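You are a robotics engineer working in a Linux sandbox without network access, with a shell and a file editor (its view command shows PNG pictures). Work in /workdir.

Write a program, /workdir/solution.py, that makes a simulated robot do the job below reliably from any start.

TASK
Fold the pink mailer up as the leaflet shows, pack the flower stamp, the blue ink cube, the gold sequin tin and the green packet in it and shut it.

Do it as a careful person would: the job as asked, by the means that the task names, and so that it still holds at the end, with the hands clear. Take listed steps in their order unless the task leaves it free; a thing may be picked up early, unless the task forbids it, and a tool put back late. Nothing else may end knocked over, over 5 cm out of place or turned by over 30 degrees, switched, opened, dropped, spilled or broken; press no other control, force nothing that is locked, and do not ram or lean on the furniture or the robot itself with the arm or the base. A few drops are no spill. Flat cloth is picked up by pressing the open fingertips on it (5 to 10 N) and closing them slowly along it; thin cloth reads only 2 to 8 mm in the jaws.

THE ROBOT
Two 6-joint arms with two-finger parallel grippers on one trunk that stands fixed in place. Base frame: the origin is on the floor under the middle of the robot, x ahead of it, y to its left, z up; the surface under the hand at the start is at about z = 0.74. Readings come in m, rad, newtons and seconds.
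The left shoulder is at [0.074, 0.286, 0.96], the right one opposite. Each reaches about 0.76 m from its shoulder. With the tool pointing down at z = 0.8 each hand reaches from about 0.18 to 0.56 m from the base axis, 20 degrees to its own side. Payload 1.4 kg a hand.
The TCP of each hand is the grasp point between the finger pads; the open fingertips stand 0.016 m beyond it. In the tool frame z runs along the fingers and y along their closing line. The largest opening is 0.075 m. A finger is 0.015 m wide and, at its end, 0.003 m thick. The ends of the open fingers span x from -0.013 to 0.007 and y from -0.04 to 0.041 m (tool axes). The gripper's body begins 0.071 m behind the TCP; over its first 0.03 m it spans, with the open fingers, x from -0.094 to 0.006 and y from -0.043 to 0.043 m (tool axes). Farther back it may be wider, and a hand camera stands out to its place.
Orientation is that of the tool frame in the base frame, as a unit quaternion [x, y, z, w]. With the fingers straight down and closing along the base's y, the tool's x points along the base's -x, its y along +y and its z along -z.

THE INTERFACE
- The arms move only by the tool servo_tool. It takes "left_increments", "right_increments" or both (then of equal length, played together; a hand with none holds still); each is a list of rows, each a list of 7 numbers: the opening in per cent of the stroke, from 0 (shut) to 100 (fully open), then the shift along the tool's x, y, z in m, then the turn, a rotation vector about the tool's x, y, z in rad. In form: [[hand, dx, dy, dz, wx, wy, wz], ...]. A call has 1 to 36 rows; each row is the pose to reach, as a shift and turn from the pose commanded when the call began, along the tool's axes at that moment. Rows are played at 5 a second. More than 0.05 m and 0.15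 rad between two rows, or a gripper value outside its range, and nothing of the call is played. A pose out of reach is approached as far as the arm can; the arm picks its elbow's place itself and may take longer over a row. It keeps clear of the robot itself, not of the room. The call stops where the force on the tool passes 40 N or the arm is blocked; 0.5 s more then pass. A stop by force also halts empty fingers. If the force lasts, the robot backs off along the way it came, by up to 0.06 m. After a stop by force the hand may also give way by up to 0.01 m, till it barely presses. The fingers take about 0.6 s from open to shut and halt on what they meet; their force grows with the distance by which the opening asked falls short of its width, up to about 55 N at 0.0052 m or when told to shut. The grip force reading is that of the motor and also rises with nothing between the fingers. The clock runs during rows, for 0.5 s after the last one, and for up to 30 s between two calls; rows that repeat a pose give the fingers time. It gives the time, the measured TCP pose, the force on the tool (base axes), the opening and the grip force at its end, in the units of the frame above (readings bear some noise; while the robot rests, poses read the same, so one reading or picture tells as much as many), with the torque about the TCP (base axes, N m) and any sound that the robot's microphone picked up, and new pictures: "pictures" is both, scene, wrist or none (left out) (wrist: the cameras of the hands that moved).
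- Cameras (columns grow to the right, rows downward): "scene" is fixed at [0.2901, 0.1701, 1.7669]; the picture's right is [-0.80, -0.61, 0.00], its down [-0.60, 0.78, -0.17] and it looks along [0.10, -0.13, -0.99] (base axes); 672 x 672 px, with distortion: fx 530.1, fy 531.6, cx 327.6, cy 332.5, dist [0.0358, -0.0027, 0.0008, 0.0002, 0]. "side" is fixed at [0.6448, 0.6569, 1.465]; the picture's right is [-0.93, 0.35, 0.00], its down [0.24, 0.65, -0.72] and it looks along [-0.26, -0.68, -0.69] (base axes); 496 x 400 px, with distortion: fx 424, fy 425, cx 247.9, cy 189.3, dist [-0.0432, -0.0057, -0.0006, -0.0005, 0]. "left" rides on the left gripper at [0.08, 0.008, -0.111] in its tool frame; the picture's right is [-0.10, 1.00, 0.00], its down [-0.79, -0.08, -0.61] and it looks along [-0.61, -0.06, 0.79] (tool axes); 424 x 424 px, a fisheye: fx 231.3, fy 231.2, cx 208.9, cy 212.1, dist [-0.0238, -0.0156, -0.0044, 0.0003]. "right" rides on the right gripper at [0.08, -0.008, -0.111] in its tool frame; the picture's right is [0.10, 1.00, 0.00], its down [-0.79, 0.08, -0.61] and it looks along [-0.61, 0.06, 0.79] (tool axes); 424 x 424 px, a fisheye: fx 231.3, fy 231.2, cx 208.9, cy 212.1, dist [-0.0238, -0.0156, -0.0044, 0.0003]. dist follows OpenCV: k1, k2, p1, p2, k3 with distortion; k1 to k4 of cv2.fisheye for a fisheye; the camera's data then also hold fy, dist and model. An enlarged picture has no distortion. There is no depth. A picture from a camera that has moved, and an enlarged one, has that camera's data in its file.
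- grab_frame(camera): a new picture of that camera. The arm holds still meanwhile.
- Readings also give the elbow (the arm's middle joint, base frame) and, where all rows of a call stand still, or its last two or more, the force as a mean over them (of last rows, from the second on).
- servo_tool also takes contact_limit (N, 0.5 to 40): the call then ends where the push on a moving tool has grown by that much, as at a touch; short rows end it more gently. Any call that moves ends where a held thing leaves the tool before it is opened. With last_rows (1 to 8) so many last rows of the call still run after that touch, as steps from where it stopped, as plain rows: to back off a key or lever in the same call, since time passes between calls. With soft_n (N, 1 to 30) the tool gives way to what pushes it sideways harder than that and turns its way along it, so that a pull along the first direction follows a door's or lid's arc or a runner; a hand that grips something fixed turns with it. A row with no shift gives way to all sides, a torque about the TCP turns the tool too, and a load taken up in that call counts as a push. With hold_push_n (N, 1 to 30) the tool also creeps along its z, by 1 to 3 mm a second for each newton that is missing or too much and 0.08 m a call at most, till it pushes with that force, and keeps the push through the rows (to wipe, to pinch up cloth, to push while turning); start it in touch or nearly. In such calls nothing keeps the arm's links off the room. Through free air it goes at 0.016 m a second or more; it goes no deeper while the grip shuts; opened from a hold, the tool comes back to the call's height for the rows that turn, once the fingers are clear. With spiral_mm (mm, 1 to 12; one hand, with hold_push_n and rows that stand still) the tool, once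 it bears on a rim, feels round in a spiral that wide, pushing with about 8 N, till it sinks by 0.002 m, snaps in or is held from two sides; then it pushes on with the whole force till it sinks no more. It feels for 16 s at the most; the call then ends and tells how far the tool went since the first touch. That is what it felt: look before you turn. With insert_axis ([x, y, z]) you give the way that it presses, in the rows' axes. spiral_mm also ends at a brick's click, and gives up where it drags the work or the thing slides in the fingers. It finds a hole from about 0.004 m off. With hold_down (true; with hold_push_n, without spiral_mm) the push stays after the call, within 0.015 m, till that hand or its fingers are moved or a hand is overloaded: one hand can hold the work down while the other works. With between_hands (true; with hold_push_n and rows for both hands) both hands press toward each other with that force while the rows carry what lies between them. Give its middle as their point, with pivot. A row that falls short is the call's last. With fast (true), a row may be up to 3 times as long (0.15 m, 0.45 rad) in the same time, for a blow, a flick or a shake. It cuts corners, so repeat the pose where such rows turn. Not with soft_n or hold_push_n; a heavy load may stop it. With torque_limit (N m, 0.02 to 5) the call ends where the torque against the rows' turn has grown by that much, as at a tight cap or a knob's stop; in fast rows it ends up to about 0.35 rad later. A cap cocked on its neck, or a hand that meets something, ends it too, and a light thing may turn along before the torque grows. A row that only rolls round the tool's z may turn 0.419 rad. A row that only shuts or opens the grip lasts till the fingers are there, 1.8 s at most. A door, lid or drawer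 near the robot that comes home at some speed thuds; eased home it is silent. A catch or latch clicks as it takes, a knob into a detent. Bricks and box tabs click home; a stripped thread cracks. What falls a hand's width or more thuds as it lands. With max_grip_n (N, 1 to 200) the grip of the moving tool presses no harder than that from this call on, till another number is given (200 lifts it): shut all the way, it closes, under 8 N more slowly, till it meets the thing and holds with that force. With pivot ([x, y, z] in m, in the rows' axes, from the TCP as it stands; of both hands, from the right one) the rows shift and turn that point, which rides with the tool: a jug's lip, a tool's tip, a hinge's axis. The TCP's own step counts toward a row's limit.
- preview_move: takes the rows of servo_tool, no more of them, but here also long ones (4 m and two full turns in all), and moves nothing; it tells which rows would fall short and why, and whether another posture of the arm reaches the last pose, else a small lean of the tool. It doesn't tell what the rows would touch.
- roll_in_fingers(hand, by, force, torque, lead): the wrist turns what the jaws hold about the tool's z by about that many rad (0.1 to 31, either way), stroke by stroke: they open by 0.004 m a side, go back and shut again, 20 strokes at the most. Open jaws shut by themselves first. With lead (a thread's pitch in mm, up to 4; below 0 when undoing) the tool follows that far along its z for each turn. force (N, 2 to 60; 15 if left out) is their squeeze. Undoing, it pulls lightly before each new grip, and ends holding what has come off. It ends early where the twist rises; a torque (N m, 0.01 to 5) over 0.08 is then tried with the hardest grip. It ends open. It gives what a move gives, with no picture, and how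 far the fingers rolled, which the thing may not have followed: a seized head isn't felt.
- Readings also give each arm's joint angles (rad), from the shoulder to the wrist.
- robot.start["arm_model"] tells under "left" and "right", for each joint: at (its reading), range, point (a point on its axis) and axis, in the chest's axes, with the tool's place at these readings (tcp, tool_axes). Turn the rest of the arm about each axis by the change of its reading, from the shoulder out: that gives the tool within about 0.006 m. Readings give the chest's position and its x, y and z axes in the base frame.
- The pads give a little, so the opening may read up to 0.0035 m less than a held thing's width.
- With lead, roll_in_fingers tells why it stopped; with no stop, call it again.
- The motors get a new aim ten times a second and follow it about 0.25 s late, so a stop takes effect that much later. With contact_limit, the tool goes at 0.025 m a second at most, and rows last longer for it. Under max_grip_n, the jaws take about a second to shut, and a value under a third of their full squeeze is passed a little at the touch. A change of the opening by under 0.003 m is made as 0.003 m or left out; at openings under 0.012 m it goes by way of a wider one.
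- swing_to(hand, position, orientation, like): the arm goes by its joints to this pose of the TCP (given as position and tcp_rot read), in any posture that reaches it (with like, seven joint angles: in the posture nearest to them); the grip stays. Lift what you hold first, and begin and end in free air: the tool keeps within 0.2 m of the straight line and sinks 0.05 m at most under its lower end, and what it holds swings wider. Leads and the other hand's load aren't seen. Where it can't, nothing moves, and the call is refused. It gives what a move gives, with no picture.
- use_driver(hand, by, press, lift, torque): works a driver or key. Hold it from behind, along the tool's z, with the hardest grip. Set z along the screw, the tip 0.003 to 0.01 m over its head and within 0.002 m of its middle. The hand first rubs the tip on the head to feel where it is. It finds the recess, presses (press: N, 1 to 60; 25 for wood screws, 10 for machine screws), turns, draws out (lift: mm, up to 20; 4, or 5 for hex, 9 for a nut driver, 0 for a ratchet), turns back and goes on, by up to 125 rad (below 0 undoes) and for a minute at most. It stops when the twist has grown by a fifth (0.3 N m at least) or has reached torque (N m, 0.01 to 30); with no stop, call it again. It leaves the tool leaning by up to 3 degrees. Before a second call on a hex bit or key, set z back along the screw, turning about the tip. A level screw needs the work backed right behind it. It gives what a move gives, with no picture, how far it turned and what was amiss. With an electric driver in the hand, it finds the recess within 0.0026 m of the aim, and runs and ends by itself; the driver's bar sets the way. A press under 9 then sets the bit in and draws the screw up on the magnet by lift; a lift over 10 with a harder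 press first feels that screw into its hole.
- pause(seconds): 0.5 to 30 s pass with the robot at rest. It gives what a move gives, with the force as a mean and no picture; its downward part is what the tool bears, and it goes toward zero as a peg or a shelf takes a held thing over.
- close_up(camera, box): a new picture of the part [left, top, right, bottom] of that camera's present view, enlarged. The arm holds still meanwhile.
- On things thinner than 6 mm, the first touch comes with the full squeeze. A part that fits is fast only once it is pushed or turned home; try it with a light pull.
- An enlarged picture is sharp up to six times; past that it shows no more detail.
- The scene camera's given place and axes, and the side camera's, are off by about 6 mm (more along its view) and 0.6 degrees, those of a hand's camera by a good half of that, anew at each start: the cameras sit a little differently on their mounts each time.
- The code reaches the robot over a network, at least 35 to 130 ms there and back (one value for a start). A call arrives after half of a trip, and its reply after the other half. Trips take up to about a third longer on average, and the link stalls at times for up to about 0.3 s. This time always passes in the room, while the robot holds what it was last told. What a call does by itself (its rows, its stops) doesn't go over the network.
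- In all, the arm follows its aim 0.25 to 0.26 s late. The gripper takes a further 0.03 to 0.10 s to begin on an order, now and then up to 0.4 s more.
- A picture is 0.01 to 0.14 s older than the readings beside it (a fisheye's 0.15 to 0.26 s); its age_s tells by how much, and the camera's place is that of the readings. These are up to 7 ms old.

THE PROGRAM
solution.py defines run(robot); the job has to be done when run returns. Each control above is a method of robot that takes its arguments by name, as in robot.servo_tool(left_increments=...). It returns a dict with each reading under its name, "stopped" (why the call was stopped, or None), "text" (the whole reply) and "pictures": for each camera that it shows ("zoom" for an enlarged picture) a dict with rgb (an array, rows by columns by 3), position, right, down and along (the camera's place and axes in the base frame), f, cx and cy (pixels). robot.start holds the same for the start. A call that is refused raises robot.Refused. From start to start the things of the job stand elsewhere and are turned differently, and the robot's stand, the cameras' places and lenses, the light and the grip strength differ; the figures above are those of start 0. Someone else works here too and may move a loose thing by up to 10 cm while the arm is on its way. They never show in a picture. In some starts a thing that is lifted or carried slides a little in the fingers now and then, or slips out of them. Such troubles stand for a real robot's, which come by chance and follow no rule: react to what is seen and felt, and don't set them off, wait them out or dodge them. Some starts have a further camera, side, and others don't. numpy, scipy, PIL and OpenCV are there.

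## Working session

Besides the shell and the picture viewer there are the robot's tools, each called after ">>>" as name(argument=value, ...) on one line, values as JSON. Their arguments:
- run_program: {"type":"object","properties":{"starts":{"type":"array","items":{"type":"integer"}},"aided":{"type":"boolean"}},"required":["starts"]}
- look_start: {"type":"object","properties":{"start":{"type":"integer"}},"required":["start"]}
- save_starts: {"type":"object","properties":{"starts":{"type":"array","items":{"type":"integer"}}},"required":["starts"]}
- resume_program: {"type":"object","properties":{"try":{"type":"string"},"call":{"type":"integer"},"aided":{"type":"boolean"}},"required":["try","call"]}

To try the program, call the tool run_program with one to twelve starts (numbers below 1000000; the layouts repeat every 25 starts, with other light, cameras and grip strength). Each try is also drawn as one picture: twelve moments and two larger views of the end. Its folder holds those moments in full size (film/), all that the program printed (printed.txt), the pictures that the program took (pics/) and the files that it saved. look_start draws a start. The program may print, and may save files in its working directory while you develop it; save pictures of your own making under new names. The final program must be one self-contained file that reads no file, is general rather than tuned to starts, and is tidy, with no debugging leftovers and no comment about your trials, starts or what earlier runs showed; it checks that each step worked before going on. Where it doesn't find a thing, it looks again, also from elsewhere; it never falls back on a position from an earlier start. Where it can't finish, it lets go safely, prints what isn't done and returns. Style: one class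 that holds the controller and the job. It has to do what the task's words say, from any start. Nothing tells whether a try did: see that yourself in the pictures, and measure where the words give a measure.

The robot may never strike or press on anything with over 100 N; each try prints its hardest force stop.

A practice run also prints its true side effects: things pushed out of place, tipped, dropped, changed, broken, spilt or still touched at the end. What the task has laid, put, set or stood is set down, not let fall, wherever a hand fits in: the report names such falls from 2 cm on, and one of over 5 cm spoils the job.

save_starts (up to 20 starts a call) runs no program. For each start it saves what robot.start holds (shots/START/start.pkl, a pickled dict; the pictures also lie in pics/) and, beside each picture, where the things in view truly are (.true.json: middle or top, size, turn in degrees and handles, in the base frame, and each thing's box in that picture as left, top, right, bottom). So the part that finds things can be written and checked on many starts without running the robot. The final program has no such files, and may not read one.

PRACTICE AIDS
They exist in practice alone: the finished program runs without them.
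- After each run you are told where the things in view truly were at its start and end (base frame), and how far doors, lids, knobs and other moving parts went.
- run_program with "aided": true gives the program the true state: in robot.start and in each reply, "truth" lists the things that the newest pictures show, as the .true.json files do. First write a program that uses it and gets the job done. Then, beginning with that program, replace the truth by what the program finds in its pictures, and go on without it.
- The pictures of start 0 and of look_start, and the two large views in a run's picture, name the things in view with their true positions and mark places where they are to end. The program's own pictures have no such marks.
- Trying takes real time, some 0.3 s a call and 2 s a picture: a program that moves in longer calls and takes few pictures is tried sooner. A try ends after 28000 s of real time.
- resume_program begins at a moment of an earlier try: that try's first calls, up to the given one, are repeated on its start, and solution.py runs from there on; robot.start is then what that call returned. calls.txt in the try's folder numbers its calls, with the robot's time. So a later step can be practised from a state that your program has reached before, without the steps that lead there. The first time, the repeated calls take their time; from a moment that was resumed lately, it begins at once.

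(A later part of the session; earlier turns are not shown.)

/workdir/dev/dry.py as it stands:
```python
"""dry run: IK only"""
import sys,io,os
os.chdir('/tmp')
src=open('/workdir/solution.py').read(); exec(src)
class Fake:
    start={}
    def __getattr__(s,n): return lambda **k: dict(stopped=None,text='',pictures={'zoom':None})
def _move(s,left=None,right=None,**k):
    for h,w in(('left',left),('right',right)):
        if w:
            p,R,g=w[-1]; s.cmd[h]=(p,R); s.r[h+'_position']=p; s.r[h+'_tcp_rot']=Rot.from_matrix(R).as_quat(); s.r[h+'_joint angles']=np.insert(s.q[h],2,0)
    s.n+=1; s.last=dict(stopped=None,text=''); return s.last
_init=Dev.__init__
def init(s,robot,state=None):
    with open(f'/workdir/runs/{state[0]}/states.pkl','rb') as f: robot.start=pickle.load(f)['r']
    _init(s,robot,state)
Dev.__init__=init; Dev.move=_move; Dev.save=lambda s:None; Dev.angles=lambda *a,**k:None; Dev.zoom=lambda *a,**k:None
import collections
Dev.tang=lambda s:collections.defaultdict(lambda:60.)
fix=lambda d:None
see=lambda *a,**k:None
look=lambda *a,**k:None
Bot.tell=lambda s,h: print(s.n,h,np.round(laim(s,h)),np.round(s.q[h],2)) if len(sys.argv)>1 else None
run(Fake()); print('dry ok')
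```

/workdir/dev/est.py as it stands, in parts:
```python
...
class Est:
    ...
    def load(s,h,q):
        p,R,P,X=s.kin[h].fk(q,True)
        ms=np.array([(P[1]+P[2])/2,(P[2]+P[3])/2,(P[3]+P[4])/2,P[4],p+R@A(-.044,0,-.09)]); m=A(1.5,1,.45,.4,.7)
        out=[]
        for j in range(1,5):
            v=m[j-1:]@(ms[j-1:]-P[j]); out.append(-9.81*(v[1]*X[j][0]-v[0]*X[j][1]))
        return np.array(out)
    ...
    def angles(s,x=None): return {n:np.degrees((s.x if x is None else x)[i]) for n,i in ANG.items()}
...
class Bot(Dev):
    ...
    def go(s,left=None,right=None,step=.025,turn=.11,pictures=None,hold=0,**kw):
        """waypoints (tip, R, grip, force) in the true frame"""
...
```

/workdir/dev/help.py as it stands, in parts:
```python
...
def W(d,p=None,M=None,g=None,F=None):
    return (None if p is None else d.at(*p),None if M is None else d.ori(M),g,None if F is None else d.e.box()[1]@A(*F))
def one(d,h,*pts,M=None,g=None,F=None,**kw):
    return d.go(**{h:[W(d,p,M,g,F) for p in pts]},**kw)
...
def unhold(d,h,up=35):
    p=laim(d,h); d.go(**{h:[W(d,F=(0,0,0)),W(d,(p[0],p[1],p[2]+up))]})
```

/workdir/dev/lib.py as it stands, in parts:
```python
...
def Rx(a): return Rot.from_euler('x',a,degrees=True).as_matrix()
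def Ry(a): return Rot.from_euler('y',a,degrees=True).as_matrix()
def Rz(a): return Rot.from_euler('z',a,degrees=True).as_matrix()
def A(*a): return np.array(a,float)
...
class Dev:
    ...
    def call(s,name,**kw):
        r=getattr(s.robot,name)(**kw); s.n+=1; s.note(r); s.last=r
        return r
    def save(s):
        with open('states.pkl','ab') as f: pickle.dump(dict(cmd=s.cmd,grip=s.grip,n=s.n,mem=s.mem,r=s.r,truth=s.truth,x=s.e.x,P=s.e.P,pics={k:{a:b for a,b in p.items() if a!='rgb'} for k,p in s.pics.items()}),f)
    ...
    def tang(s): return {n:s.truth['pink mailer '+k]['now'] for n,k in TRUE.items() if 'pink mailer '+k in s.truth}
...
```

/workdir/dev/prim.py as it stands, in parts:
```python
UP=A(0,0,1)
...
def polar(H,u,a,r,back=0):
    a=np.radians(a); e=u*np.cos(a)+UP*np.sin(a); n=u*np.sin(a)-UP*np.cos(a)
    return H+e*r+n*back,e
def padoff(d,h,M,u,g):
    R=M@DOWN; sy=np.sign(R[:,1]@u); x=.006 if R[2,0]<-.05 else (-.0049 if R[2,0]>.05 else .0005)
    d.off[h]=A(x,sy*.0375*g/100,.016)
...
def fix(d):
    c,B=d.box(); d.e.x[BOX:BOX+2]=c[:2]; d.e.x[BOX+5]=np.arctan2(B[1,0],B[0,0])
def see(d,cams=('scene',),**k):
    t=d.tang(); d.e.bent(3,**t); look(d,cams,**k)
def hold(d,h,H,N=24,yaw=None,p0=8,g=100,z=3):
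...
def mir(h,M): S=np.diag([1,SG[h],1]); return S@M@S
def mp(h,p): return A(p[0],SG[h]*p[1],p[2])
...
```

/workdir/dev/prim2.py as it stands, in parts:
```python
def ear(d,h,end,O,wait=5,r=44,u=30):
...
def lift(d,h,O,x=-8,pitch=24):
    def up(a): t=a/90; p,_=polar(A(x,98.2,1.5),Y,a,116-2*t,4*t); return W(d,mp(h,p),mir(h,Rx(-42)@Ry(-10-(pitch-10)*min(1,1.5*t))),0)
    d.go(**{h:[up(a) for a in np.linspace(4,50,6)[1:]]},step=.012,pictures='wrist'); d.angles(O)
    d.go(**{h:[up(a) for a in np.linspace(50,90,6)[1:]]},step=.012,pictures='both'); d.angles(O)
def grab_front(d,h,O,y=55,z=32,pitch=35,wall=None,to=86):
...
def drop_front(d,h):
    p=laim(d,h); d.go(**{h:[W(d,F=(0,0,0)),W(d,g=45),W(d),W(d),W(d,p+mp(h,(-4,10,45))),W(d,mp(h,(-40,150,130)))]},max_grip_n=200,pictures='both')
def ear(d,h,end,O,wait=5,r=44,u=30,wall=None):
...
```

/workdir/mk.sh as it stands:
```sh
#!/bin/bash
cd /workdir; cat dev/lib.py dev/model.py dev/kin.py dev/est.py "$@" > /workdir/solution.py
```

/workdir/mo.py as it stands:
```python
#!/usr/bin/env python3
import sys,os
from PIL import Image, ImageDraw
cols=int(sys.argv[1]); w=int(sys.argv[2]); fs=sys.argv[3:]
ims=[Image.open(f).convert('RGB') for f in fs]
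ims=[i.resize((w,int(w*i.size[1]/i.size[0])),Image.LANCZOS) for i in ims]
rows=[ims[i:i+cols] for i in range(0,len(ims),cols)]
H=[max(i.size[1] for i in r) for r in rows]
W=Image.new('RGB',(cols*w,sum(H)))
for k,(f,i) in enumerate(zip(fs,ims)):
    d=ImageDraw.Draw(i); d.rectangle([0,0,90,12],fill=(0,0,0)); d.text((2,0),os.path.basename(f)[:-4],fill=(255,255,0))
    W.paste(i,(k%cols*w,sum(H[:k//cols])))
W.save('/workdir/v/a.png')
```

```bash
cd /workdir; cat > dev/prim3.py <<'E'
def back(d,O,top=153):
    h='left'; d.off[h]=A(.006,0,.016); a0=d.tang()['back']-22
    def w(a,F=1,out=0):
        M=Rx(-np.interp(a,(90,105,125,137),(62,48,20,0)))@Ry(-np.interp(a,(80,100),(8,0)))
        p=polar(A(61.5,np.interp(a,(80,130),(72,30))+out,1.5),X,a,np.interp(a,(40,90,115),(52,35,54)),np.interp(a,(100,137),(3,0)))[0]
        return W(d,p,M,0,A(-1,0,0)*F*np.interp(a,(70,135,150),(0,2.5,4)))
    d.go(left=[w(a0,0,110)]); d.go(left=[w(a0,0)],step=.015,pictures='wrist'); d.angles(O)
    for lo,hi in((a0,75),(75,100),(100,120),(120,137)):
        d.go(left=[w(a) for a in np.linspace(lo,hi,5)[1:]],step=.012,pictures='wrist'); d.angles(O)
    for a in range(141,170,4):
        d.go(left=[w(a)],hold=1,pictures='wrist'); d.angles(O)
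        if d.tang()['back']>top: break
    d.call('pause',seconds=7)
    d.go(left=[w(a,0) for a in np.linspace(a,76,12)[1:]]+[w(70,0,110)],step=.02,pictures='both'); d.angles(O)
def front(d,O):
    h='left'; M=Rx(-33)@Ry(-18)@Rz(-90); H=A(-61.5,48,1.5)
    unhold(d,'right',90)
    d.go(left=[W(d,(-20,190,120)),W(d,(-60,150,140),M,40)],right=[W(d,(10,-100,110),Rz(90)@Ry(-42),10)],pictures='both')
    fix(d); see(d,('left','right','scene'))
    hold(d,'right',(10,-42),yaw=90,p0=42,N=22,g=10)
    padoff(d,h,M,-X,40); a0=d.tang()['front']; E,_=polar(H,-X,a0,62.8,1.5); T=E+A(3,0,-12)
    one(d,h,T-X*22+UP*30,T-X*16,M=M,g=40); one(d,h,T,step=.006)
    def w(a,F=1): return W(d,polar(H,-X,a,np.interp(a,(20,70),(56,54)),1.5)[0]+UP*3,F=Ry(a)@UP*F*np.interp(a,(20,60,135),(0,2,3.5)))
    d.go(left=[w(a) for a in np.linspace(a0-5,138,14)],step=.01,pictures='wrist',hold=1); d.angles(O)
    d.call('pause',seconds=6)
    d.go(left=[w(a,0) for a in np.linspace(130,62,8)]+[W(d,polar(H,-X,60,80,14)[0]+UP*10)],step=.015,pictures='wrist',hold=1); d.angles(O)
    unhold(d,'right',90)
    d.go(left=[W(d,(-60,190,130))],right=[W(d,(-40,-120,110))],pictures='both'); fix(d); d.angles(O)
def repush(d,h,O,to=96):
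    d.off[h]=A(.006,0,.016); M=mir(h,Rx(-62)@Ry(-12))
    def w(a,out=0,F=0): return W(d,mp(h,polar(A(61.5,78+out,1.5),X,a,np.interp(a,(40,90),(52,38)),3)[0]),M,0,(-F,0,0))
    d.go(**{h:[w(45,100)]}); d.go(**{h:[w(45)]},step=.015,pictures='wrist'); d.angles(O)
    d.go(**{h:[w(a,F=2) for a in np.linspace(45,to,6)[1:]]},step=.01,hold=1,pictures='wrist'); d.angles(O)
    d.go(**{h:[w(65),w(65,100)]},pictures='both'); d.angles(O)
E
cat > dev/e45.py <<'E'
def run(robot):
    d=Bot(robot,('064_start12',64)); O='front back lid wingL wingR fearL bearL fearR bearR'
    fix(d); back(d,O); front(d,O)
    see(d,('left','right','scene')); h='left'
    grab_front(d,'right',O); fix(d)
    ear(d,h,1,O); ear(d,h,-1,O,wall=86); fix(d)
    tilt=grab_front(d,'left',O,wall=86); drop_front(d,'right'); d.angles(O); fix(d)
    h='right'
    ear(d,h,-1,O,wall=86); fix(d); ear(d,h,1,O); fix(d)
    repush(d,h,O); fix(d)
    d.save()
E
./mk.sh dev/help.py dev/prim.py dev/prim2.py dev/prim3.py dev/e45.py; python3 dev/dry.py
```

```text
   posture right 0
dry ok
```

>>> resume_program(try="064_start12", call=64, aided=true)

```text
start 12: the program crashed; ended at 187 s after 22 calls; force stops 0; side effects: swap box is still touched; picture: runs/065_start12/film.png
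truly, at the start (base frame, m): pink mailer middle [0.445, 0.045, 0.741], turned -89.0 degrees; flower stamp middle [0.395, -0.292, 0.757], turned -95.0 degrees; pink mailer inside top [0.449, 0.045, 0.743], turned -89.0 degrees; blue ink cube middle [0.467, -0.305, 0.757], turned -109.0 degrees; gold sequin tin middle [0.54, -0.319, 0.757], turned -101.0 degrees; green packet middle [0.611, -0.332, 0.757], turned -97.0 degrees; pink mailer front wall middle [0.353, 0.043, 0.741], turned to 0.0 degrees (shut 90.0, open 0.0); pink mailer right front ear middle [0.357, -0.08, 0.741], turned to -0.0 degrees (shut 90.0, open 0.0); pink mailer left front ear middle [0.351, 0.165, 0.741], turned to -0.0 degrees (shut 90.0, open 0.0); pink mailer right outer wall middle [0.449, -0.085, 0.741], turned to 0.0 degrees (shut 90.0, open 0.0); pink mailer left outer wall middle [0.442, 0.175, 0.741], turned to 0.0 degrees (shut 90.0, open 0.0); swap goods board middle [0.503, -0.312, 0.744], turned -101.0 degrees; pink mailer right inner wall middle [0.45, -0.154, 0.741], turned to 0.0 degrees (shut 90.0, open 0.0); pink mailer right wall top middle [0.449, -0.12, 0.741], turned to 0.0 degrees (shut 90.0, open 0.0); pink mailer left wall top middle [0.441, 0.21, 0.741], turned to 0.0 degrees (shut 90.0, open 0.0); pink mailer left inner wall middle [0.441, 0.244, 0.741], turned to 0.0 degrees (shut 90.0, open 0.0)
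truly, at the end (base frame, m): pink mailer middle [0.359, 0.105, 0.741], turned -72.0 degrees; flower stamp middle [0.395, -0.292, 0.757], turned -95.0 degrees; pink mailer inside top [0.363, 0.106, 0.743], turned -72.0 degrees; blue ink cube middle [0.467, -0.305, 0.757], turned -109.0 degrees; gold sequin tin middle [0.54, -0.319, 0.757], turned -101.0 degrees; green packet middle [0.611, -0.332, 0.757], turned -97.0 degrees; pink mailer left front ear middle [0.236, 0.193, 0.754], turned to -0.0 degrees (shut 90.0, open 0.0); pink mailer back wall middle [0.426, 0.127, 0.772], turned to 72.2 degrees (shut 90.0, open 0.0); pink mailer right outer wall middle [0.4, -0.019, 0.741], turned to 0.0 degrees (shut 90.0, open 0.0); pink mailer right back ear middle [0.465, 0.011, 0.77], turned to -1.4 degrees (shut 90.0, open 0.0); pink mailer front wall middle [0.274, 0.076, 0.754], turned to 24.5 degrees (shut 90.0, open 0.0); pink mailer right wall top middle [0.411, -0.052, 0.742], turned to 0.0 degrees (shut 90.0, open 0.0); pink mailer right front ear middle [0.313, -0.039, 0.755], turned to 1.3 degrees (shut 90.0, open 0.0); pink mailer left outer wall middle [0.318, 0.228, 0.742], turned to 0.5 degrees (shut 90.0, open 0.0); pink mailer lid middle [0.452, 0.136, 0.859], turned to 1.0 degrees (shut 90.0, open 0.0); pink mailer right lid wing middle [0.487, 0.031, 0.86], turned to 0.6 degrees (shut 90.0, open 0.0)
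truly, parts that move: pink mailer front wall turns from 90 (shut) to 0 (open) degrees: 0 at the start, 0 to 24.5 on the way, 24.5 at the end; pink mailer right front ear turns from 90 (shut) to 0 (open) degrees: -0 at the start, -0 to 1.3 on the way, 1.3 at the end; pink mailer left front ear turns from 90 (shut) to 0 (open) degrees: -0 at the start, -0 to -0 on the way, -0 at the end; pink mailer right outer wall turns from 90 (shut) to 0 (open) degrees: 0 at the start, -0.8 to 7.7 on the way, 0 at the end; pink mailer left outer wall turns from 90 (shut) to 0 (open) degrees: 0 at the start, -1.2 to 0.6 on the way, 0.5 at the end; pink mailer right inner wall turns from 90 (shut) to 0 (open) degrees: 0 at the start, 0 to 1.2 on the way, -0 at the end; pink mailer right wall top turns from 90 (shut) to 0 (open) degrees: 0 at the start, -0.3 to 2.1 on the way, 0 at the end; pink mailer left wall top turns from 90 (shut) to 0 (open) degrees: 0 at the start, -0.1 to 0.2 on the way, 0.2 at the end
.4 wingL=-109.5 fearR=0.9* bearR=-3.0 wingR=0.6* | [0.36, 0.103, 0.746] 18.0 2
#77 t=159.2 l tip=[-11.6  44.4  16.7] err=[-20.9  14.4   1.3] rot=5.3 F=[3.7 1.5 5. ] gap=0.0
   ang: front=32.5* back=130.2 lid=0.2 fearL=0.0* bearL=0.4 wingL=-129.0 fearR=1.3 bearR=-1.4 wingR=0.6* | [0.358, 0.102, 0.742] 18.0 0
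#78 t=160.2 l tip=[-11.3  43.4  15. ] err=[-19.8  13.4   3.2] rot=5.2 F=[2.4 2.6 8.6] gap=0.0
   ang: front=32.5* back=131.7 lid=-1.5 fearL=0.0* bearL=0.2 wingL=-127.8 fearR=1.3 bearR=-1.4 wingR=0.6* | [0.358, 0.102, 0.741] 18.0 0
#80 t=173.0 l tip=[ 77.2 183.1  38.5] err=[-1.4  1.1 -1.2] rot=0.6 F=[-1.  -0.4  0.6] gap=0.0
   ang: front=32.5* back=132.0* lid=-1.9* fearL=0.0* bearL=0.2 wingL=-51.2 fearR=1.3 bearR=-1.4 wingR=0.6 | [0.359, 0.102, 0.742] 18.0 0
#81 t=175.4 r tip=[   0.5 -212.9   88.3] err=[ 3.2 -0.8 -4.7] rot=0.5 F=[ 0.3 -0.6 -1. ] gap=75.0
#82 t=180.4 l tip=[-60.2 148.5 136.8] err=[-0.2 -1.5 -3.2] rot=0.5 F=[1.4 0.3 0.5] gap=30.0
#82 t=180.4 r tip=[   9.1 -101.3  107.3] err=[-0.9 -1.3 -2.7] rot=0.4 F=[-1.7 -0.3  0.2] gap=7.6
   look [(418, 289), (409, 241), (447, 253)] [0.3593 0.1051 0.74  ] 17.9
   posture right 0
#83 t=182.4 r tip=[ 10.5 -43.1   9.4] err=[ 0.5 -1.1 -1.6] rot=0.1 F=[-0.   0.2  0.7] gap=7.6
#84 t=183.8 r tip=[  9.2 -43.4   0.6] err=[-0.8 -1.4 -2.4] rot=0.5 F=[ 0.1 -2.4 15.2] gap=7.6
#85 t=184.6 r tip=[  8.4 -44.2  -0.6] err=[-1.6 -2.2 -3.6] rot=0.7 F=[-0.2 -4.7 22.5] gap=7.6
Traceback (most recent call last):
  File "solution.py", line 870, in run
    fix(d); back(d,O); front(d,O)
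                       ~~~~~^^^^^
  File "solution.py", line 855, in front
    one(d,h,T-X*22+UP*30,T-X*16,M=M,g=40); one(d,h,T,step=.006)
    ~~~^^^^^^^^^^^^^^^^^^^^^^^^^^^^^^^^^^
  File "solution.py", line 423, in one
    return d.go(**{h:[W(d,p,M,g,F) for p in pts]},**kw)
           ~~~~^^^^^^^^^^^^^^^^^^^^^^^^^^^^^^^^^^^^^^^^
  File "solution.py", line 376, in go
    if 'out of reach' in r['text']: raise RuntimeError([l for l in r['text'].split('\n') if 'reach' in l])
                                    ^^^^^^^^^^^^^^^^^^^^^^^^^^^^^^^^^^^^^^^^^^^^^^^^^^^^^^^^^^^^^^^^^^^^^^
RuntimeError: ["left hand out of reach, approached as far as the arm can: row 8 (row 8: the arm would meet the robot's body; short by 0.022 m and 0.017 rad)"]
```

```bash
cd /workdir; head -28 runs/065_start12/printed.txt | cut -c1-160; ls runs/065_start12/pics | grep png | head -30
```

```text
#65 t=143.2 l tip=[ 99.8 182.9  27.5] err=[-2.8  0.9 -5.6] rot=0.4 F=[ 1.4  0.9 -0.7] gap=0.0
#66 t=145.4 l tip=[102.   72.2  28.1] err=[-0.6  0.2 -4.9] rot=0.4 F=[1.2 1.2 0.4] gap=0.0
   ang: front=32.5* back=60.9 lid=1.0 fearL=0.0* bearL=-0.3 wingL=3.0 fearR=0.9 bearR=1.1 wingR=0.6* | [0.407, 0.117, 0.745] 6.0 2
#67 t=146.8 l tip=[76.1 71.  37.4] err=[ 1.4 -1.  -2.1] rot=0.9 F=[ 3.1  1.5 -0.6] gap=0.0
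   ang: front=32.5* back=83.4 lid=-0.0 fearL=0.0* bearL=7.6 wingL=-4.7 fearR=0.9* bearR=-0.1 wingR=0.6* | [0.407, 0.117, 0.745] 6.0 2
#68 t=148.3 l tip=[57.9 56.9 36.7] err=[ 0.8  1.7 -7.3] rot=1.2 F=[2.  1.1 1.4] gap=0.0
   ang: front=32.5* back=93.7 lid=0.3 fearL=0.0* bearL=1.5 wingL=-3.0 fearR=0.9* bearR=-0.5 wingR=0.6* | [0.404, 0.117, 0.754] 6.0 5
#69 t=150.3 l tip=[37.3 39.6 45.8] err=[ 1.6  1.2 -3.2] rot=1.0 F=[5.1 2.5 1.4] gap=0.0
   ang: front=32.5* back=119.5 lid=-1.0 fearL=0.0* bearL=1.5 wingL=-58.8 fearR=0.9 bearR=-2.0 wingR=0.6* | [0.4, 0.117, 0.753] 7.0 5
#70 t=152.3 l tip=[13.3 56.  42.8] err=[-8.7 26.   4.5] rot=9.5 F=[ 2.2 12.1 10.5] gap=0.0
   ang: front=32.5* back=127.5 lid=-10.5 fearL=0.0* bearL=1.5 wingL=-101.8 fearR=0.9* bearR=-10.2 wingR=0.6* | [0.381, 0.111, 0.755] 12.0 8
#71 t=153.3 l tip=[ 7.1 58.5 40.4] err=[-12.4  28.5   4.9] rot=10.2 F=[ 2.  11.4 12.1] gap=0.0
   ang: front=32.5* back=126.4 lid=-10.5 fearL=0.0* bearL=1.4 wingL=-103.6 fearR=0.9* bearR=-9.2 wingR=0.6* | [0.377, 0.109, 0.753] 13.0 7
#72 t=154.3 l tip=[ 1.2 61.7 37.4] err=[-16.1  31.7   4.9] rot=10.9 F=[ 4.5 13.  12. ] gap=0.0
   ang: front=32.5* back=125.8 lid=-10.7 fearL=0.0* bearL=1.4 wingL=-105.2 fearR=0.9* bearR=-7.8 wingR=0.6* | [0.372, 0.108, 0.751] 14.0 6
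#73 t=155.3 l tip=[-3.9 64.  34.8] err=[-19.1  34.    5.5] rot=11.3 F=[ 2.3 13.  10.8] gap=0.0
   ang: front=32.5* back=125.2 lid=-10.7 fearL=0.0* bearL=1.4 wingL=-106.3 fearR=0.9* bearR=-6.6 wingR=0.6* | [0.368, 0.106, 0.75] 15.0 5
#74 t=156.3 l tip=[-7.8 65.3 32.7] err=[-21.2  35.3   6.7] rot=11.7 F=[ 3.6 12.3 12.3] gap=0.0
   ang: front=32.5* back=124.8 lid=-11.0 fearL=0.0* bearL=1.4 wingL=-107.3 fearR=0.9* bearR=-5.5 wingR=0.6* | [0.365, 0.105, 0.748] 16.0 4
#75 t=157.3 l tip=[-11.9  66.7  30.2] err=[-23.6  36.7   7.6] rot=12.1 F=[ 2.8 13.7 12.1] gap=0.0
   ang: front=32.5* back=124.7 lid=-11.5 fearL=0.0* bearL=1.4 wingL=-108.4 fearR=0.9* bearR=-4.4 wingR=0.6* | [0.363, 0.104, 0.747] 17.0 3
#76 t=158.2 l tip=[-14.3  68.1  27.3] err=[-24.8  38.1   8.2] rot=12.4 F=[ 2.3 12.6 11.2] gap=0.0
   ang: front=32.5* back=124.4 lid=-11.3 fearL=0.0* bearL=1.4 wingL=-109.5 fearR=0.9* bearR=-3.0 wingR=0.6* | [0.36, 0.103, 0.746] 18.0 2
#77 t=159.2 l tip=[-11.6  44.4  16.7] err=[-20.9  14.4   1.3] rot=5.3 F=[3.7 1.5 5. ] gap=0.0
   ang: front=32.5* back=130.2 lid=0.2 fearL=0.0* bearL=0.4 wingL=-129.0 fearR=1.3 bearR=-1.4 wingR=0.6* | [0.358, 0.102, 0.742] 18.0 0
#78 t=160.2 l tip=[-11.3  43.4  15. ] err=[-19.8  13.4   3.2] rot=5.2 F=[2.4 2.6 8.6] gap=0.0
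   ang: front=32.5* back=131.7 lid=-1.5 fearL=0.0* bearL=0.2 wingL=-127.8 fearR=1.3 bearR=-1.4 wingR=0.6* | [0.358, 0.102, 0.741] 18.0 0
#80 t=173.0 l tip=[ 77.2 183.1  38.5] err=[-1.4  1.1 -1.2] rot=0.6 F=[-1.  -0.4  0.6] gap=0.0
087_left.png
087_scene.png
089_left.png
090_left.png
091_left.png
093_left.png
094_left.png
095_left.png
096_left.png
097_left.png
098_left.png
100_left.png
101_left.png
102_left.png
103_left.png
106_left.png
106_scene.png
108_left.png
108_right.png
108_scene.png
```

View /workdir/runs/065_start12/film.png

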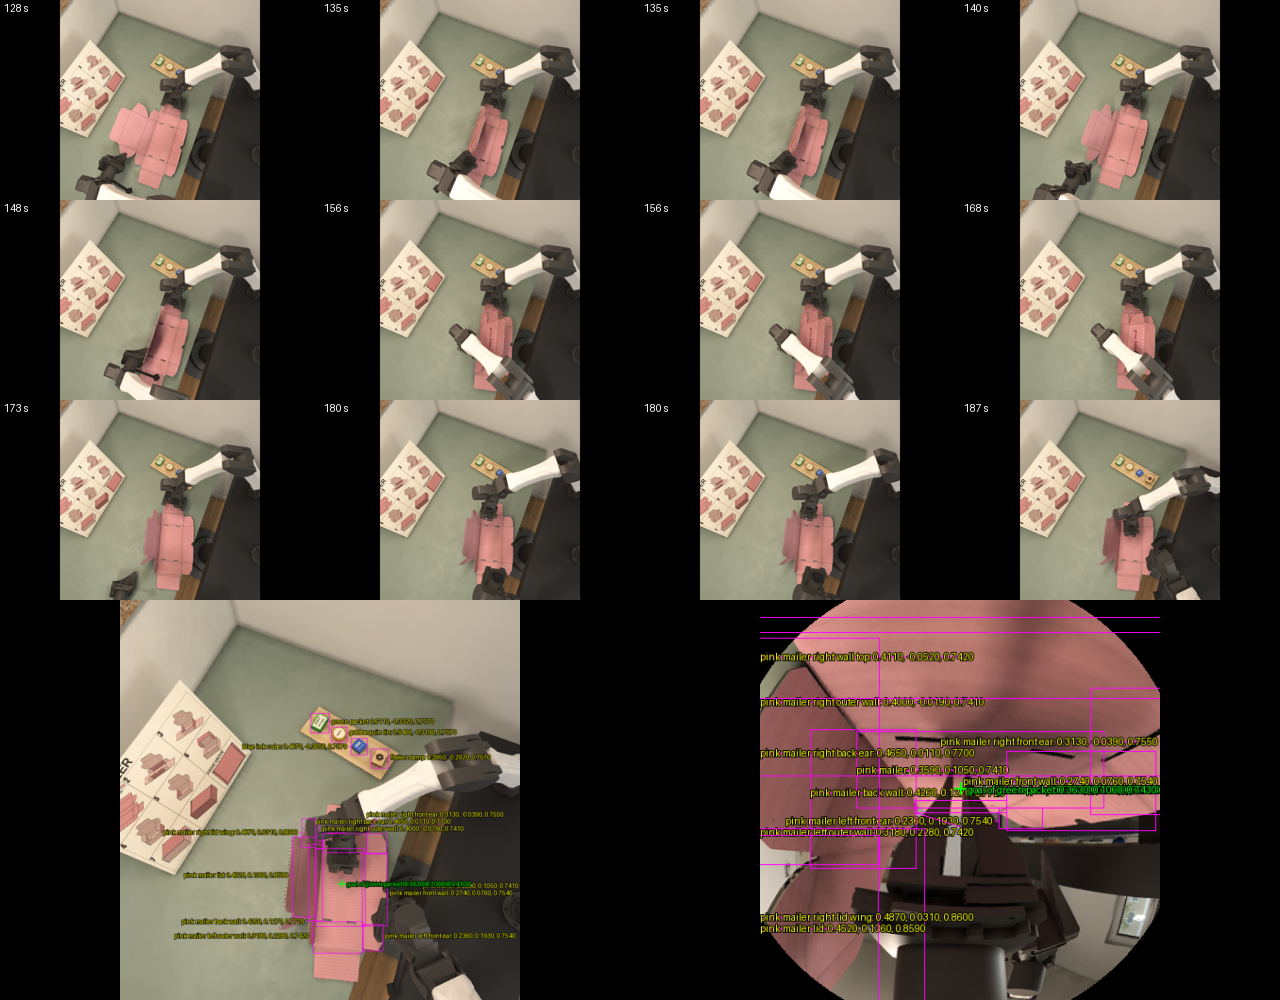

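```bash
cd /workdir; cat >> dev/prim3.py <<'E'
def rollw(d,h,x=-8,pitch=24,r=44):
    def w(y,z,lean,gap=0,pitch=pitch):
        M=Rx(-lean)@Ry(-pitch); return W(d,mp(h,A(x,y,z)+M@Y*gap/2),mir(h,M),gap/.75)
    def roll(a):
        t=np.radians(min(90,a*.65)); c=A(0,98.2-6.8*np.sin(t),64.6+6.8*np.cos(t))
        p,_=polar(c,Y,90+a,r,np.interp(a,(0,90,180),(4,2.5,1.5))); lean=np.interp(a,(0,70,110,160),(42,20,15,0))
        gap=np.interp(a,(10,70),(0,70)) if a<95 else (np.interp(a,(95,130,170),(114,102,99.7))-p[1])/np.cos(np.radians(lean))
        return w(p[1],p[2],lean,gap)
    return w,roll
def earpt(end,th,e,u=50.1,i=47):
    th,e=np.radians([th,e]); v=i*np.sin(e)
    return A(end*(61.5+u*np.cos(th)-v*np.sin(th)),94.8+i*np.cos(e),1.5+u*np.sin(th)+v*np.cos(th))
def tips(d,h,O,N=8):
    t=d.tang(); S='L' if h=='left' else 'R'; d.off[h]=A(.0005,0,.016)
    def w(th,dz=0,F=0):
        b=earpt(1,max(th,t['back']),t['bear'+S]); f=earpt(-1,max(th,t['front']),t['fear'+S]); v=b-f
        p=(b+f)/2; p[2]=earpt(1,th,90)[2]+dz
        return W(d,mp(h,p),mir(h,Rz(-90+np.degrees(np.arctan2(v[1],v[0])))@Ry(-4)),(np.hypot(v[0],v[1])-3)/.75,(0,0,-F))
    a0=min(t['back'],t['front'])
    d.go(**{h:[w(a0,50),w(a0,9)]},pictures='wrist'); d.angles(O)
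    for lo,hi in((a0,75),(75,84),(84,91)):
        d.go(**{h:[w(a) for a in np.linspace(lo,hi,4)[lo>a0:]]},step=.003,pictures='wrist',hold=1); d.angles(O)
    d.go(**{h:[w(91,0,N*.4)]},pictures='wrist',hold=1); d.angles(O)
E
cat > dev/e46.py <<'E'
def run(robot):
    d=Bot(robot,('063_start12',110)); O='front back fearL bearL fearR bearR outerR topR innerR'; h='right'
    lift(d,h,O); w,roll=rollw(d,h)
    d.go(**{h:[roll(a) for a in np.linspace(0,90,11)[1:]]},step=.008,pictures='wrist'); d.angles(O)
    drop_front(d,'left'); d.angles(O); fix(d)
    tips(d,'left',O); fix(d)
    for lo,hi in((90,130),(130,150),(150,165)):
        d.go(**{h:[roll(a) for a in np.linspace(lo,hi,6)[1:]]},step=.008,pictures='wrist'); d.angles(O)
    for g in(16,12,9):
        d.go(**{h:[w(94.8-g/2,24,0,g)]},hold=3,pictures='both'); d.angles(O); print(d.r[h+'_grasp_force'])
    d.go(**{h:[w(94.8-15,24,0,30),w(94.8-15,24,0,30),w(94.8-15,100,0,30)]},pictures='both'); d.angles(O)
    d.save()
E
./mk.sh dev/help.py dev/prim.py dev/prim2.py dev/prim3.py dev/e46.py; python3 dev/dry.py
```

```text
0.0
0.0
0.0
dry ok
```

>>> resume_program(try="063_start12", call=110, aided=true)

```text
start 12: the program ran to its end; ended at 311 s after 18 calls; force stops 0; side effects: swap box left front ear is still touched; swap box left back ear is still touched; swap box right inner is still touched; swap box flap is still touched; picture: runs/066_start12/film.png
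truly, at the start (base frame, m): pink mailer middle [0.445, 0.045, 0.741], turned -89.0 degrees; flower stamp middle [0.395, -0.292, 0.757], turned -95.0 degrees; pink mailer inside top [0.449, 0.045, 0.743], turned -89.0 degrees; blue ink cube middle [0.467, -0.305, 0.757], turned -109.0 degrees; gold sequin tin middle [0.54, -0.319, 0.757], turned -101.0 degrees; green packet middle [0.611, -0.332, 0.757], turned -97.0 degrees; pink mailer front wall middle [0.353, 0.043, 0.741], turned to 0.0 degrees (shut 90.0, open 0.0); pink mailer right front ear middle [0.357, -0.08, 0.741], turned to -0.0 degrees (shut 90.0, open 0.0); pink mailer left front ear middle [0.351, 0.165, 0.741], turned to -0.0 degrees (shut 90.0, open 0.0); pink mailer right outer wall middle [0.449, -0.085, 0.741], turned to 0.0 degrees (shut 90.0, open 0.0); pink mailer left outer wall middle [0.442, 0.175, 0.741], turned to 0.0 degrees (shut 90.0, open 0.0); swap goods board middle [0.503, -0.312, 0.744], turned -101.0 degrees; pink mailer right inner wall middle [0.45, -0.154, 0.741], turned to 0.0 degrees (shut 90.0, open 0.0); pink mailer right wall top middle [0.449, -0.12, 0.741], turned to 0.0 degrees (shut 90.0, open 0.0); pink mailer left wall top middle [0.441, 0.21, 0.741], turned to 0.0 degrees (shut 90.0, open 0.0); pink mailer left inner wall middle [0.441, 0.244, 0.741], turned to 0.0 degrees (shut 90.0, open 0.0)
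truly, at the end (base frame, m): pink mailer middle [0.411, 0.115, 0.747], turned -83.0 degrees; flower stamp middle [0.395, -0.292, 0.757], turned -95.0 degrees; pink mailer inside top [0.415, 0.116, 0.748], turned -83.0 degrees; blue ink cube middle [0.467, -0.305, 0.757], turned -109.0 degrees; gold sequin tin middle [0.54, -0.319, 0.757], turned -101.0 degrees; green packet middle [0.611, -0.332, 0.757], turned -97.0 degrees; pink mailer right inner wall middle [0.423, 0.013, 0.822], turned to 72.2 degrees (shut 90.0, open 0.0); pink mailer left back ear middle [0.437, 0.222, 0.774], turned to 75.4 degrees (shut 90.0, open 0.0); pink mailer left front ear middle [0.363, 0.205, 0.774], turned to 92.8 degrees (shut 90.0, open 0.0); pink mailer right wall top middle [0.427, -0.016, 0.808], turned to 30.7 degrees (shut 90.0, open 0.0); pink mailer right front ear middle [0.386, 0.018, 0.784], turned to 89.4 degrees (shut 90.0, open 0.0); pink mailer left outer wall middle [0.395, 0.244, 0.742], turned to 3.0 degrees (shut 90.0, open 0.0); pink mailer right outer wall middle [0.425, 0.001, 0.778], turned to 54.5 degrees (shut 90.0, open 0.0); pink mailer right back ear middle [0.46, 0.026, 0.785], turned to 88.2 degrees (shut 90.0, open 0.0); pink mailer left wall top middle [0.391, 0.279, 0.742], turned to 0.2 degrees (shut 90.0, open 0.0); pink mailer left lid wing middle [0.472, 0.239, 0.864], turned to 13.2 degrees (shut 90.0, open 0.0)
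truly, parts that move: pink mailer front wall turns from 90 (shut) to 0 (open) degrees: 0 at the start, 0 to 85.9 on the way, 80.4 at the end; pink mailer right front ear turns from 90 (shut) to 0 (open) degrees: -0 at the start, -1.2 to 161.7 on the way, 89.4 at the end; pink mailer left front ear turns from 90 (shut) to 0 (open) degrees: -0 at the start, -1.2 to 162.9 on the way, 92.8 at the end; pink mailer right outer wall turns from 90 (shut) to 0 (open) degrees: 0 at the start, 0 to 91.1 on the way, 54.5 at the end; pink mailer left outer wall turns from 90 (shut) to 0 (open) degrees: 0 at the start, 0 to 6.1 on the way, 3 at the end; pink mailer right inner wall turns from 90 (shut) to 0 (open) degrees: 0 at the start, 0 to 124.4 on the way, 72.2 at the end; pink mailer right wall top turns from 90 (shut) to 0 (open) degrees: 0 at the start, -0.3 to 58.2 on the way, 30.7 at the end; pink mailer left wall top turns from 90 (shut) to 0 (open) degrees: 0 at the start, 0 to 0.2 on the way, 0.2 at the end
96.  57.3] err=[-0.2  2.1  1.1] rot=0.9 F=[0.7 0.1 5.4] gap=37.5
   ang: front=80.4* back=60.8* fearL=95.6 bearL=79.5 fearR=94.7 bearR=89.8 outerR=89.6 topR=35.0 innerR=56.6 | [0.411, 0.118, 0.741] 7.0 0
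#118 t=295.3 l tip=[ 0.8 97.5 52.6] err=[0.9 3.6 1.8] rot=1.4 F=[-1.7  1.7 10.4] gap=24.9
   ang: front=80.4* back=60.8* fearL=95.5 bearL=78.2 fearR=94.7 bearR=89.8 outerR=89.5 topR=35.2 innerR=56.6 | [0.411, 0.118, 0.741] 7.0 0
#119 t=296.3 l tip=[ 0.4 97.2 51.9] err=[0.5 3.3 1.1] rot=1.6 F=[-0.8 -0.3 13.7] gap=24.4
   ang: front=80.4* back=60.8* fearL=95.1 bearL=77.9 fearR=94.7 bearR=89.8 outerR=89.5 topR=35.2 innerR=56.6 | [0.411, 0.118, 0.741] 7.0 0
#120 t=297.9 r tip=[ -5.3 -75.3  37.7] err=[2.7 3.9 2.8] rot=1.3 F=[-2.2 -1.7  2.1] gap=46.8
   ang: front=80.4* back=60.8* fearL=94.8 bearL=77.7 fearR=94.7 bearR=90.1 outerR=90.4 topR=43.6 innerR=85.4 | [0.411, 0.118, 0.741] 7.0 0
#121 t=299.7 r tip=[ -4.7 -81.6  27.8] err=[3.3 2.7 1.2] rot=0.7 F=[-1.2 -1.   1.1] gap=33.9
   ang: front=80.4* back=60.8* fearL=94.6 bearL=77.4 fearR=90.0 bearR=89.3 outerR=88.4 topR=39.9 innerR=110.4 | [0.41, 0.118, 0.741] 7.0 0
#122 t=301.3 r tip=[ -5.4 -86.7  23.1] err=[2.6 2.5 0.6] rot=0.8 F=[0.7 0.9 1.5] gap=20.2
   ang: front=80.4* back=60.8* fearL=94.5 bearL=77.2 fearR=90.0 bearR=89.9 outerR=90.3 topR=41.1 innerR=124.4 | [0.41, 0.118, 0.741] 7.0 0
#123 t=303.2 r tip=[ -4.  -91.2  23.2] err=[ 4.   3.6 -0.8] rot=0.9 F=[ 0.7  1.1 -0.3] gap=17.1
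   ang: front=80.4* back=60.8* fearL=94.2 bearL=76.9 fearR=90.0 bearR=89.9 outerR=90.3 topR=48.2 innerR=122.1 | [0.41, 0.118, 0.741] 7.0 0
0.6
STOPPED stopped in row 4 (right hand): the held thing left the tool; the commanded pose is now the
#125 t=305.5 r tip=[ -4.4 -92.4  24. ] err=[3.7 2.4 0. ] rot=1.1 F=[ 1.1  2.4 -0.5] gap=11.2
   ang: front=80.4* back=60.8* fearL=93.1 bearL=75.7 fearR=90.0 bearR=89.9 outerR=90.4 topR=54.8 innerR=121.5 | [0.41, 0.118, 0.742] 7.0 0
3.4
STOPPED stopped in row 2 (right hand): the held thing left the tool; the commanded pose is now the
#127 t=309.0 r tip=[ -4.6 -93.6  24.6] err=[3.4 1.2 0.6] rot=0.9 F=[ 1.6  0.6 -0.7] gap=8.7
   ang: front=80.4* back=60.8* fearL=92.7 bearL=75.3 fearR=90.0 bearR=90.0 outerR=90.5 topR=57.5 innerR=121.9 | [0.411, 0.118, 0.742] 7.0 0
18.3
#128 t=311.1 r tip=[ -9.5 -93.5  97.5] err=[-1.5  1.3 -2.5] rot=0.5 F=[-0.2 -0.3 -0.5] gap=29.7
   ang: front=80.4* back=60.8* fearL=92.8 bearL=75.4 fearR=89.4 bearR=88.2 outerR=54.5 topR=30.7 innerR=72.2 | [0.411, 0.115, 0.747] 7.0 3
```

```bash
cd /workdir; head -24 runs/066_start12/printed.txt | cut -c1-160; ls runs/066_start12/pics | grep png | tr '\n' ' '; P=runs/066_start12/pics; python3 mo.py 3 420 $(ls $P/*left.png | tail -7 | head -5) $(ls $P/*right.png | tail -2 | head -1)
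```

```text
#111 t=278.9 r tip=[  -6.7 -175.8   84.5] err=[ 1.3 -2.  -3.6] rot=0.6 F=[ 2.1 -1.1 -0.3] gap=0.0
   ang: front=85.3 back=59.7* fearL=95.3 bearL=86.9 fearR=94.7 bearR=89.8 outerR=40.7 topR=8.8 innerR=7.9 | [0.41, 0.117, 0.742] 6.0 1
#112 t=281.5 r tip=[  -7.1 -103.5  113.6] err=[ 1.  -1.4 -1.9] rot=0.5 F=[-1.7 -2.3 -0.6] gap=0.0
   ang: front=85.4 back=59.7* fearL=95.3 bearL=86.9 fearR=94.7 bearR=89.8 outerR=83.3 topR=7.0 innerR=6.2 | [0.41, 0.118, 0.742] 6.0 1
#113 t=284.1 r tip=[ -5.1 -75.9  62.7] err=[3.  5.9 2.5] rot=1.8 F=[-1.2 -1.5  4.3] gap=70.3
   ang: front=85.3 back=59.7* fearL=95.3 bearL=86.9 fearR=101.1 bearR=96.3 outerR=91.1 topR=30.2 innerR=59.1 | [0.41, 0.118, 0.742] 7.0 1
#114 t=287.1 l tip=[-40.1 150.9 127.4] err=[-0.1  0.9 -2.6] rot=0.5 F=[-1.4  0.3 -1.1] gap=33.3
   ang: front=80.4 back=60.8 fearL=95.3 bearL=86.9* fearR=94.7 bearR=96.1 outerR=90.7 topR=32.2 innerR=57.2 | [0.411, 0.118, 0.741] 7.0 0
#115 t=289.3 l tip=[12.5 93.  74.5] err=[ 1.9 -0.9 -2.7] rot=0.5 F=[ 0.7  0.7 -0.1] gap=66.4
   ang: front=80.4 back=60.8* fearL=95.3 bearL=86.9 fearR=94.7 bearR=95.8 outerR=90.4 topR=32.8 innerR=57.2 | [0.411, 0.118, 0.741] 7.0 0
#116 t=292.4 l tip=[-0.5 96.4 60.9] err=[-3.2  2.5 -1.2] rot=1.1 F=[-0.3  0.8  1.3] gap=49.3
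   ang: front=80.4* back=60.8* fearL=95.3 bearL=80.3 fearR=94.7 bearR=91.1 outerR=89.8 topR=34.5 innerR=56.6 | [0.411, 0.118, 0.741] 7.0 0
#117 t=293.8 l tip=[-0.2 96.  57.3] err=[-0.2  2.1  1.1] rot=0.9 F=[0.7 0.1 5.4] gap=37.5
   ang: front=80.4* back=60.8* fearL=95.6 bearL=79.5 fearR=94.7 bearR=89.8 outerR=89.6 topR=35.0 innerR=56.6 | [0.411, 0.118, 0.741] 7.0 0
#118 t=295.3 l tip=[ 0.8 97.5 52.6] err=[0.9 3.6 1.8] rot=1.4 F=[-1.7  1.7 10.4] gap=24.9
   ang: front=80.4* back=60.8* fearL=95.5 bearL=78.2 fearR=94.7 bearR=89.8 outerR=89.5 topR=35.2 innerR=56.6 | [0.411, 0.118, 0.741] 7.0 0
#119 t=296.3 l tip=[ 0.4 97.2 51.9] err=[0.5 3.3 1.1] rot=1.6 F=[-0.8 -0.3 13.7] gap=24.4
   ang: front=80.4* back=60.8* fearL=95.1 bearL=77.9 fearR=94.7 bearR=89.8 outerR=89.5 topR=35.2 innerR=56.6 | [0.411, 0.118, 0.741] 7.0 0
#120 t=297.9 r tip=[ -5.3 -75.3  37.7] err=[2.7 3.9 2.8] rot=1.3 F=[-2.2 -1.7  2.1] gap=46.8
   ang: front=80.4* back=60.8* fearL=94.8 bearL=77.7 fearR=94.7 bearR=90.1 outerR=90.4 topR=43.6 innerR=85.4 | [0.411, 0.118, 0.741] 7.0 0
#121 t=299.7 r tip=[ -4.7 -81.6  27.8] err=[3.3 2.7 1.2] rot=0.7 F=[-1.2 -1.   1.1] gap=33.9
   ang: front=80.4* back=60.8* fearL=94.6 bearL=77.4 fearR=90.0 bearR=89.3 outerR=88.4 topR=39.9 innerR=110.4 | [0.41, 0.118, 0.741] 7.0 0
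#122 t=301.3 r tip=[ -5.4 -86.7  23.1] err=[2.6 2.5 0.6] rot=0.8 F=[0.7 0.9 1.5] gap=20.2
   ang: front=80.4* back=60.8* fearL=94.5 bearL=77.2 fearR=90.0 bearR=89.9 outerR=90.3 topR=41.1 innerR=124.4 | [0.41, 0.118, 0.741] 7.0 0
146_left.png 147_right.png 148_right.png 148_scene.png 149_right.png 150_left.png 150_scene.png 151_left.png 152_left.png 153_left.png 154_left.png 155_left.png 156_right.png 157_right.png 158_right.png 159_right.png 159_scene.png 160_right.png 160_scene.png 161_left.png 161_right.png 161_scene.png 162_right.png 162_scene.png 163_left.png 163_right.png 163_scene.png 164_right.png 164_scene.png 
```

View /workdir/v/a.png

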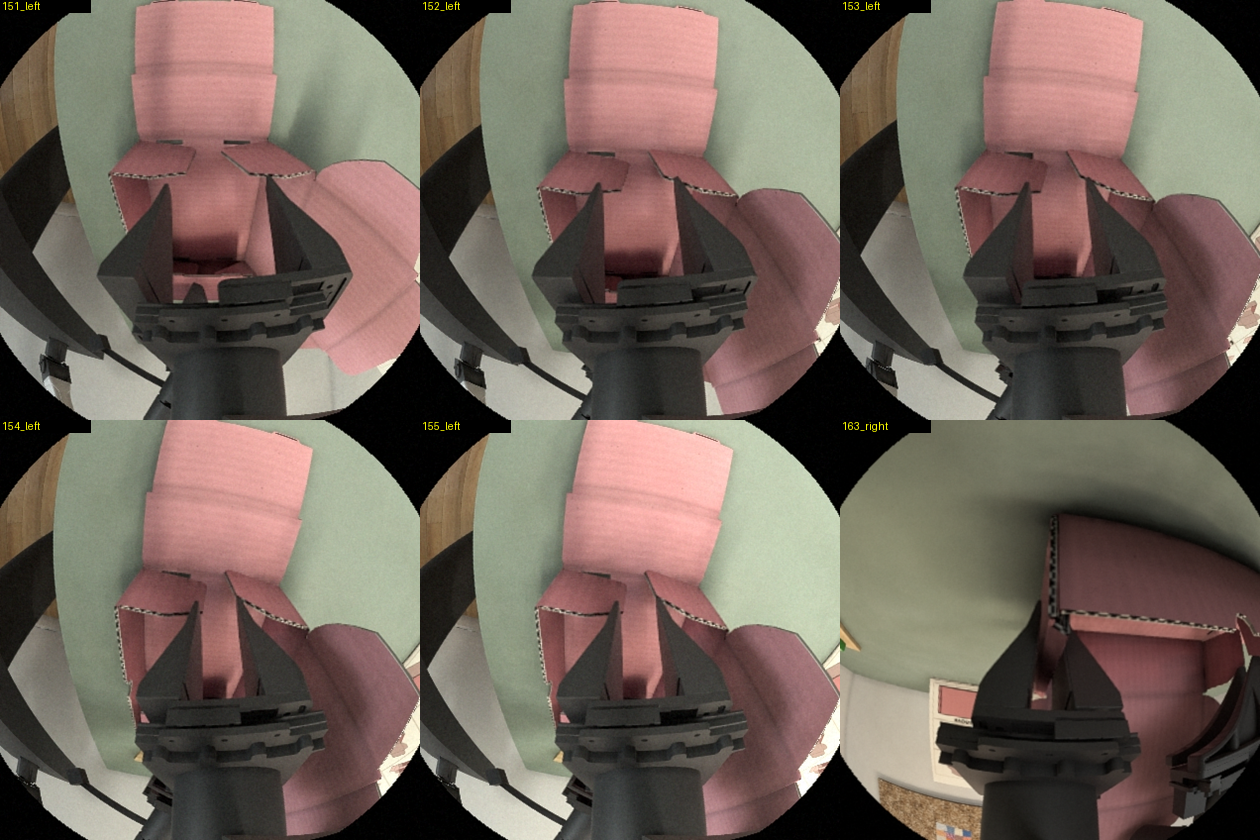

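```bash
cd /workdir; cat > dev/wall.py <<'E'
import sys,pickle,numpy as np
f=open(f'/workdir/runs/{sys.argv[1]}/states.pkl','rb'); S=[]
while True:
    try: S.append(pickle.load(f))
    except EOFError: break
for s in S:
    t=s['truth']; m=t['pink mailer']; a=np.radians(m['yaw']+90); c=np.array(m['centre']); R=np.array([[np.cos(a),-np.sin(a),0],[np.sin(a),np.cos(a),0],[0,0,1]]); out=[]
    for k in sys.argv[2:]:
        v=t.get('pink mailer '+k)
        if v and v['n']==s['n']: out.append(f"{k}: {np.round((np.array(v['centre'])-c)@R*1000).astype(int)} {v['now']}")
    print(s['n'],m['tilt'],' | '.join(out))
E
python3 dev/wall.py 066_start12 "back wall" "lid" "right lid wing" "right back ear" "right front ear" "right wall top"; python3 - <<'E'
import pickle
f=open('/workdir/runs/066_start12/states.pkl','rb'); s=pickle.load(f)
for k in ('pink mailer','pink mailer right wall top','pink mailer right inner wall','pink mailer right back ear'): print(s['truth'][k])
E
python3 -c "
import json
for t in json.load(open('/workdir/shots/12/pics/000_scene.true.json')) if isinstance(json.load(open('/workdir/shots/12/pics/000_scene.true.json')),list) else json.load(open('/workdir/shots/12/pics/000_scene.true.json')).get('things'): print(t['name'],t.get('size'))
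"
```

```text
110 1 
111 1 right back ear: [ 53 -95  39] 89.8 | right front ear: [-36 -93  33] 94.7 | right wall top: [   2 -148   44] 8.8
112 1 right back ear: [ 53 -95  39] 89.8 | right front ear: [-36 -94  33] 94.7 | right wall top: [   2 -106   66] 7.0
113 1 right back ear: [ 53 -92  39] 96.3 | right front ear: [-37 -89  33] 101.1 | right wall top: [  0 -96  66] 30.2
114 0 back wall: [77  0 28] 60.8 | right lid wing: [ 120 -111  109] 0.5 | right back ear: [ 51 -92  40] 96.1 | right front ear: [-41 -93  35] 94.7 | right wall top: [ -1 -96  66] 32.2
115 0 right back ear: [ 51 -92  40] 95.8 | right front ear: [-41 -93  35] 94.7 | right wall top: [ -1 -96  66] 32.8
116 0 right back ear: [ 40 -95  36] 91.1 | right front ear: [-41 -93  35] 94.7 | right wall top: [ -1 -97  66] 34.5
117 0 right back ear: [ 39 -95  35] 89.8 | right front ear: [-40 -93  34] 94.7 | right wall top: [ -1 -97  66] 35.0
118 0 right back ear: [ 37 -95  34] 89.8 | right front ear: [-38 -92  33] 94.7 | right wall top: [ -1 -97  66] 35.2
119 0 right back ear: [ 37 -95  34] 89.8 | right front ear: [-38 -92  33] 94.7 | right wall top: [ -1 -97  66] 35.2
120 0 right back ear: [ 37 -95  34] 90.1 | right front ear: [-38 -92  33] 94.7 | right wall top: [ -1 -96  66] 43.6
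121 0 right back ear: [ 38 -95  34] 89.3 | right front ear: [-37 -94  33] 90.0 | right wall top: [  0 -98  66] 39.9
122 0 right back ear: [ 38 -95  34] 89.9 | right front ear: [-37 -94  33] 90.0 | right wall top: [  0 -96  66] 41.1
123 0 right back ear: [ 38 -95  34] 89.9 | right front ear: [-37 -94  33] 90.0 | right wall top: [ -1 -95  66] 48.2
125 0 right back ear: [ 38 -94  33] 89.9 | right front ear: [-37 -94  33] 90.0 | right wall top: [ -1 -95  65] 54.8
127 0 right back ear: [ 37 -95  33] 90.0 | right front ear: [-37 -95  32] 90.0 | right wall top: [ -1 -95  64] 57.5
128 3 right back ear: [ 38 -94  38] 88.2 | right front ear: [-37 -93  37] 89.4 | right wall top: [   0 -132   61] 30.7
{'name': 'pink mailer', 'centre': [0.411, 0.117, 0.742], 'size': [0.196, 0.123, 0.003], 'yaw': -84.0, 'tilt': 1, 'foot_top_z': [0.74, 0.745], 'n': 0}
{'name': 'pink mailer right wall top', 'centre': [0.429, -0.046, 0.752], 'moves': 'turns', 'axis': [-0.99, -0.11, 0.01], 'pivot': [0.429, -0.042, 0.751], 'now': 4.1, 'shut_open': [90.0, 0.0], 'n': 0}
{'name': 'pink mailer right inner wall', 'centre': [0.433, -0.079, 0.761], 'handles': [[0.436, -0.101, 0.767]], 'moves': 'turns', 'axis': [-0.99, -0.11, 0.01], 'pivot': [0.43, -0.049, 0.752], 'now': 3.5, 'shut_open': [90.0, 0.0], 'n': 0}
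{'name': 'pink mailer right back ear', 'centre': [0.474, 0.029, 0.781], 'handles': [[0.454, 0.026, 0.789]], 'moves': 'turns', 'axis': [-0.51, -0.06, -0.86], 'pivot': [0.499, 0.032, 0.769], 'now': 89.8, 'shut_open': [90.0, 0.0], 'n': 0}
pink mailer [0.196, 0.123, 0.003]
flower stamp [0.05, 0.036, 0.017]
pink mailer inside [0.152, 0.096]
blue ink cube [0.036, 0.036, 0.017]
gold sequin tin [0.046, 0.046, 0.017]
green packet [0.054, 0.036, 0.016]
pink mailer front wall None
pink mailer right front ear None
pink mailer left front ear None
pink mailer right outer wall None
pink mailer left outer wall None
swap goods board [0.11, 0.3, 0.009]
pink mailer right inner wall None
pink mailer right wall top None
pink mailer left wall top None
pink mailer left inner wall None
```

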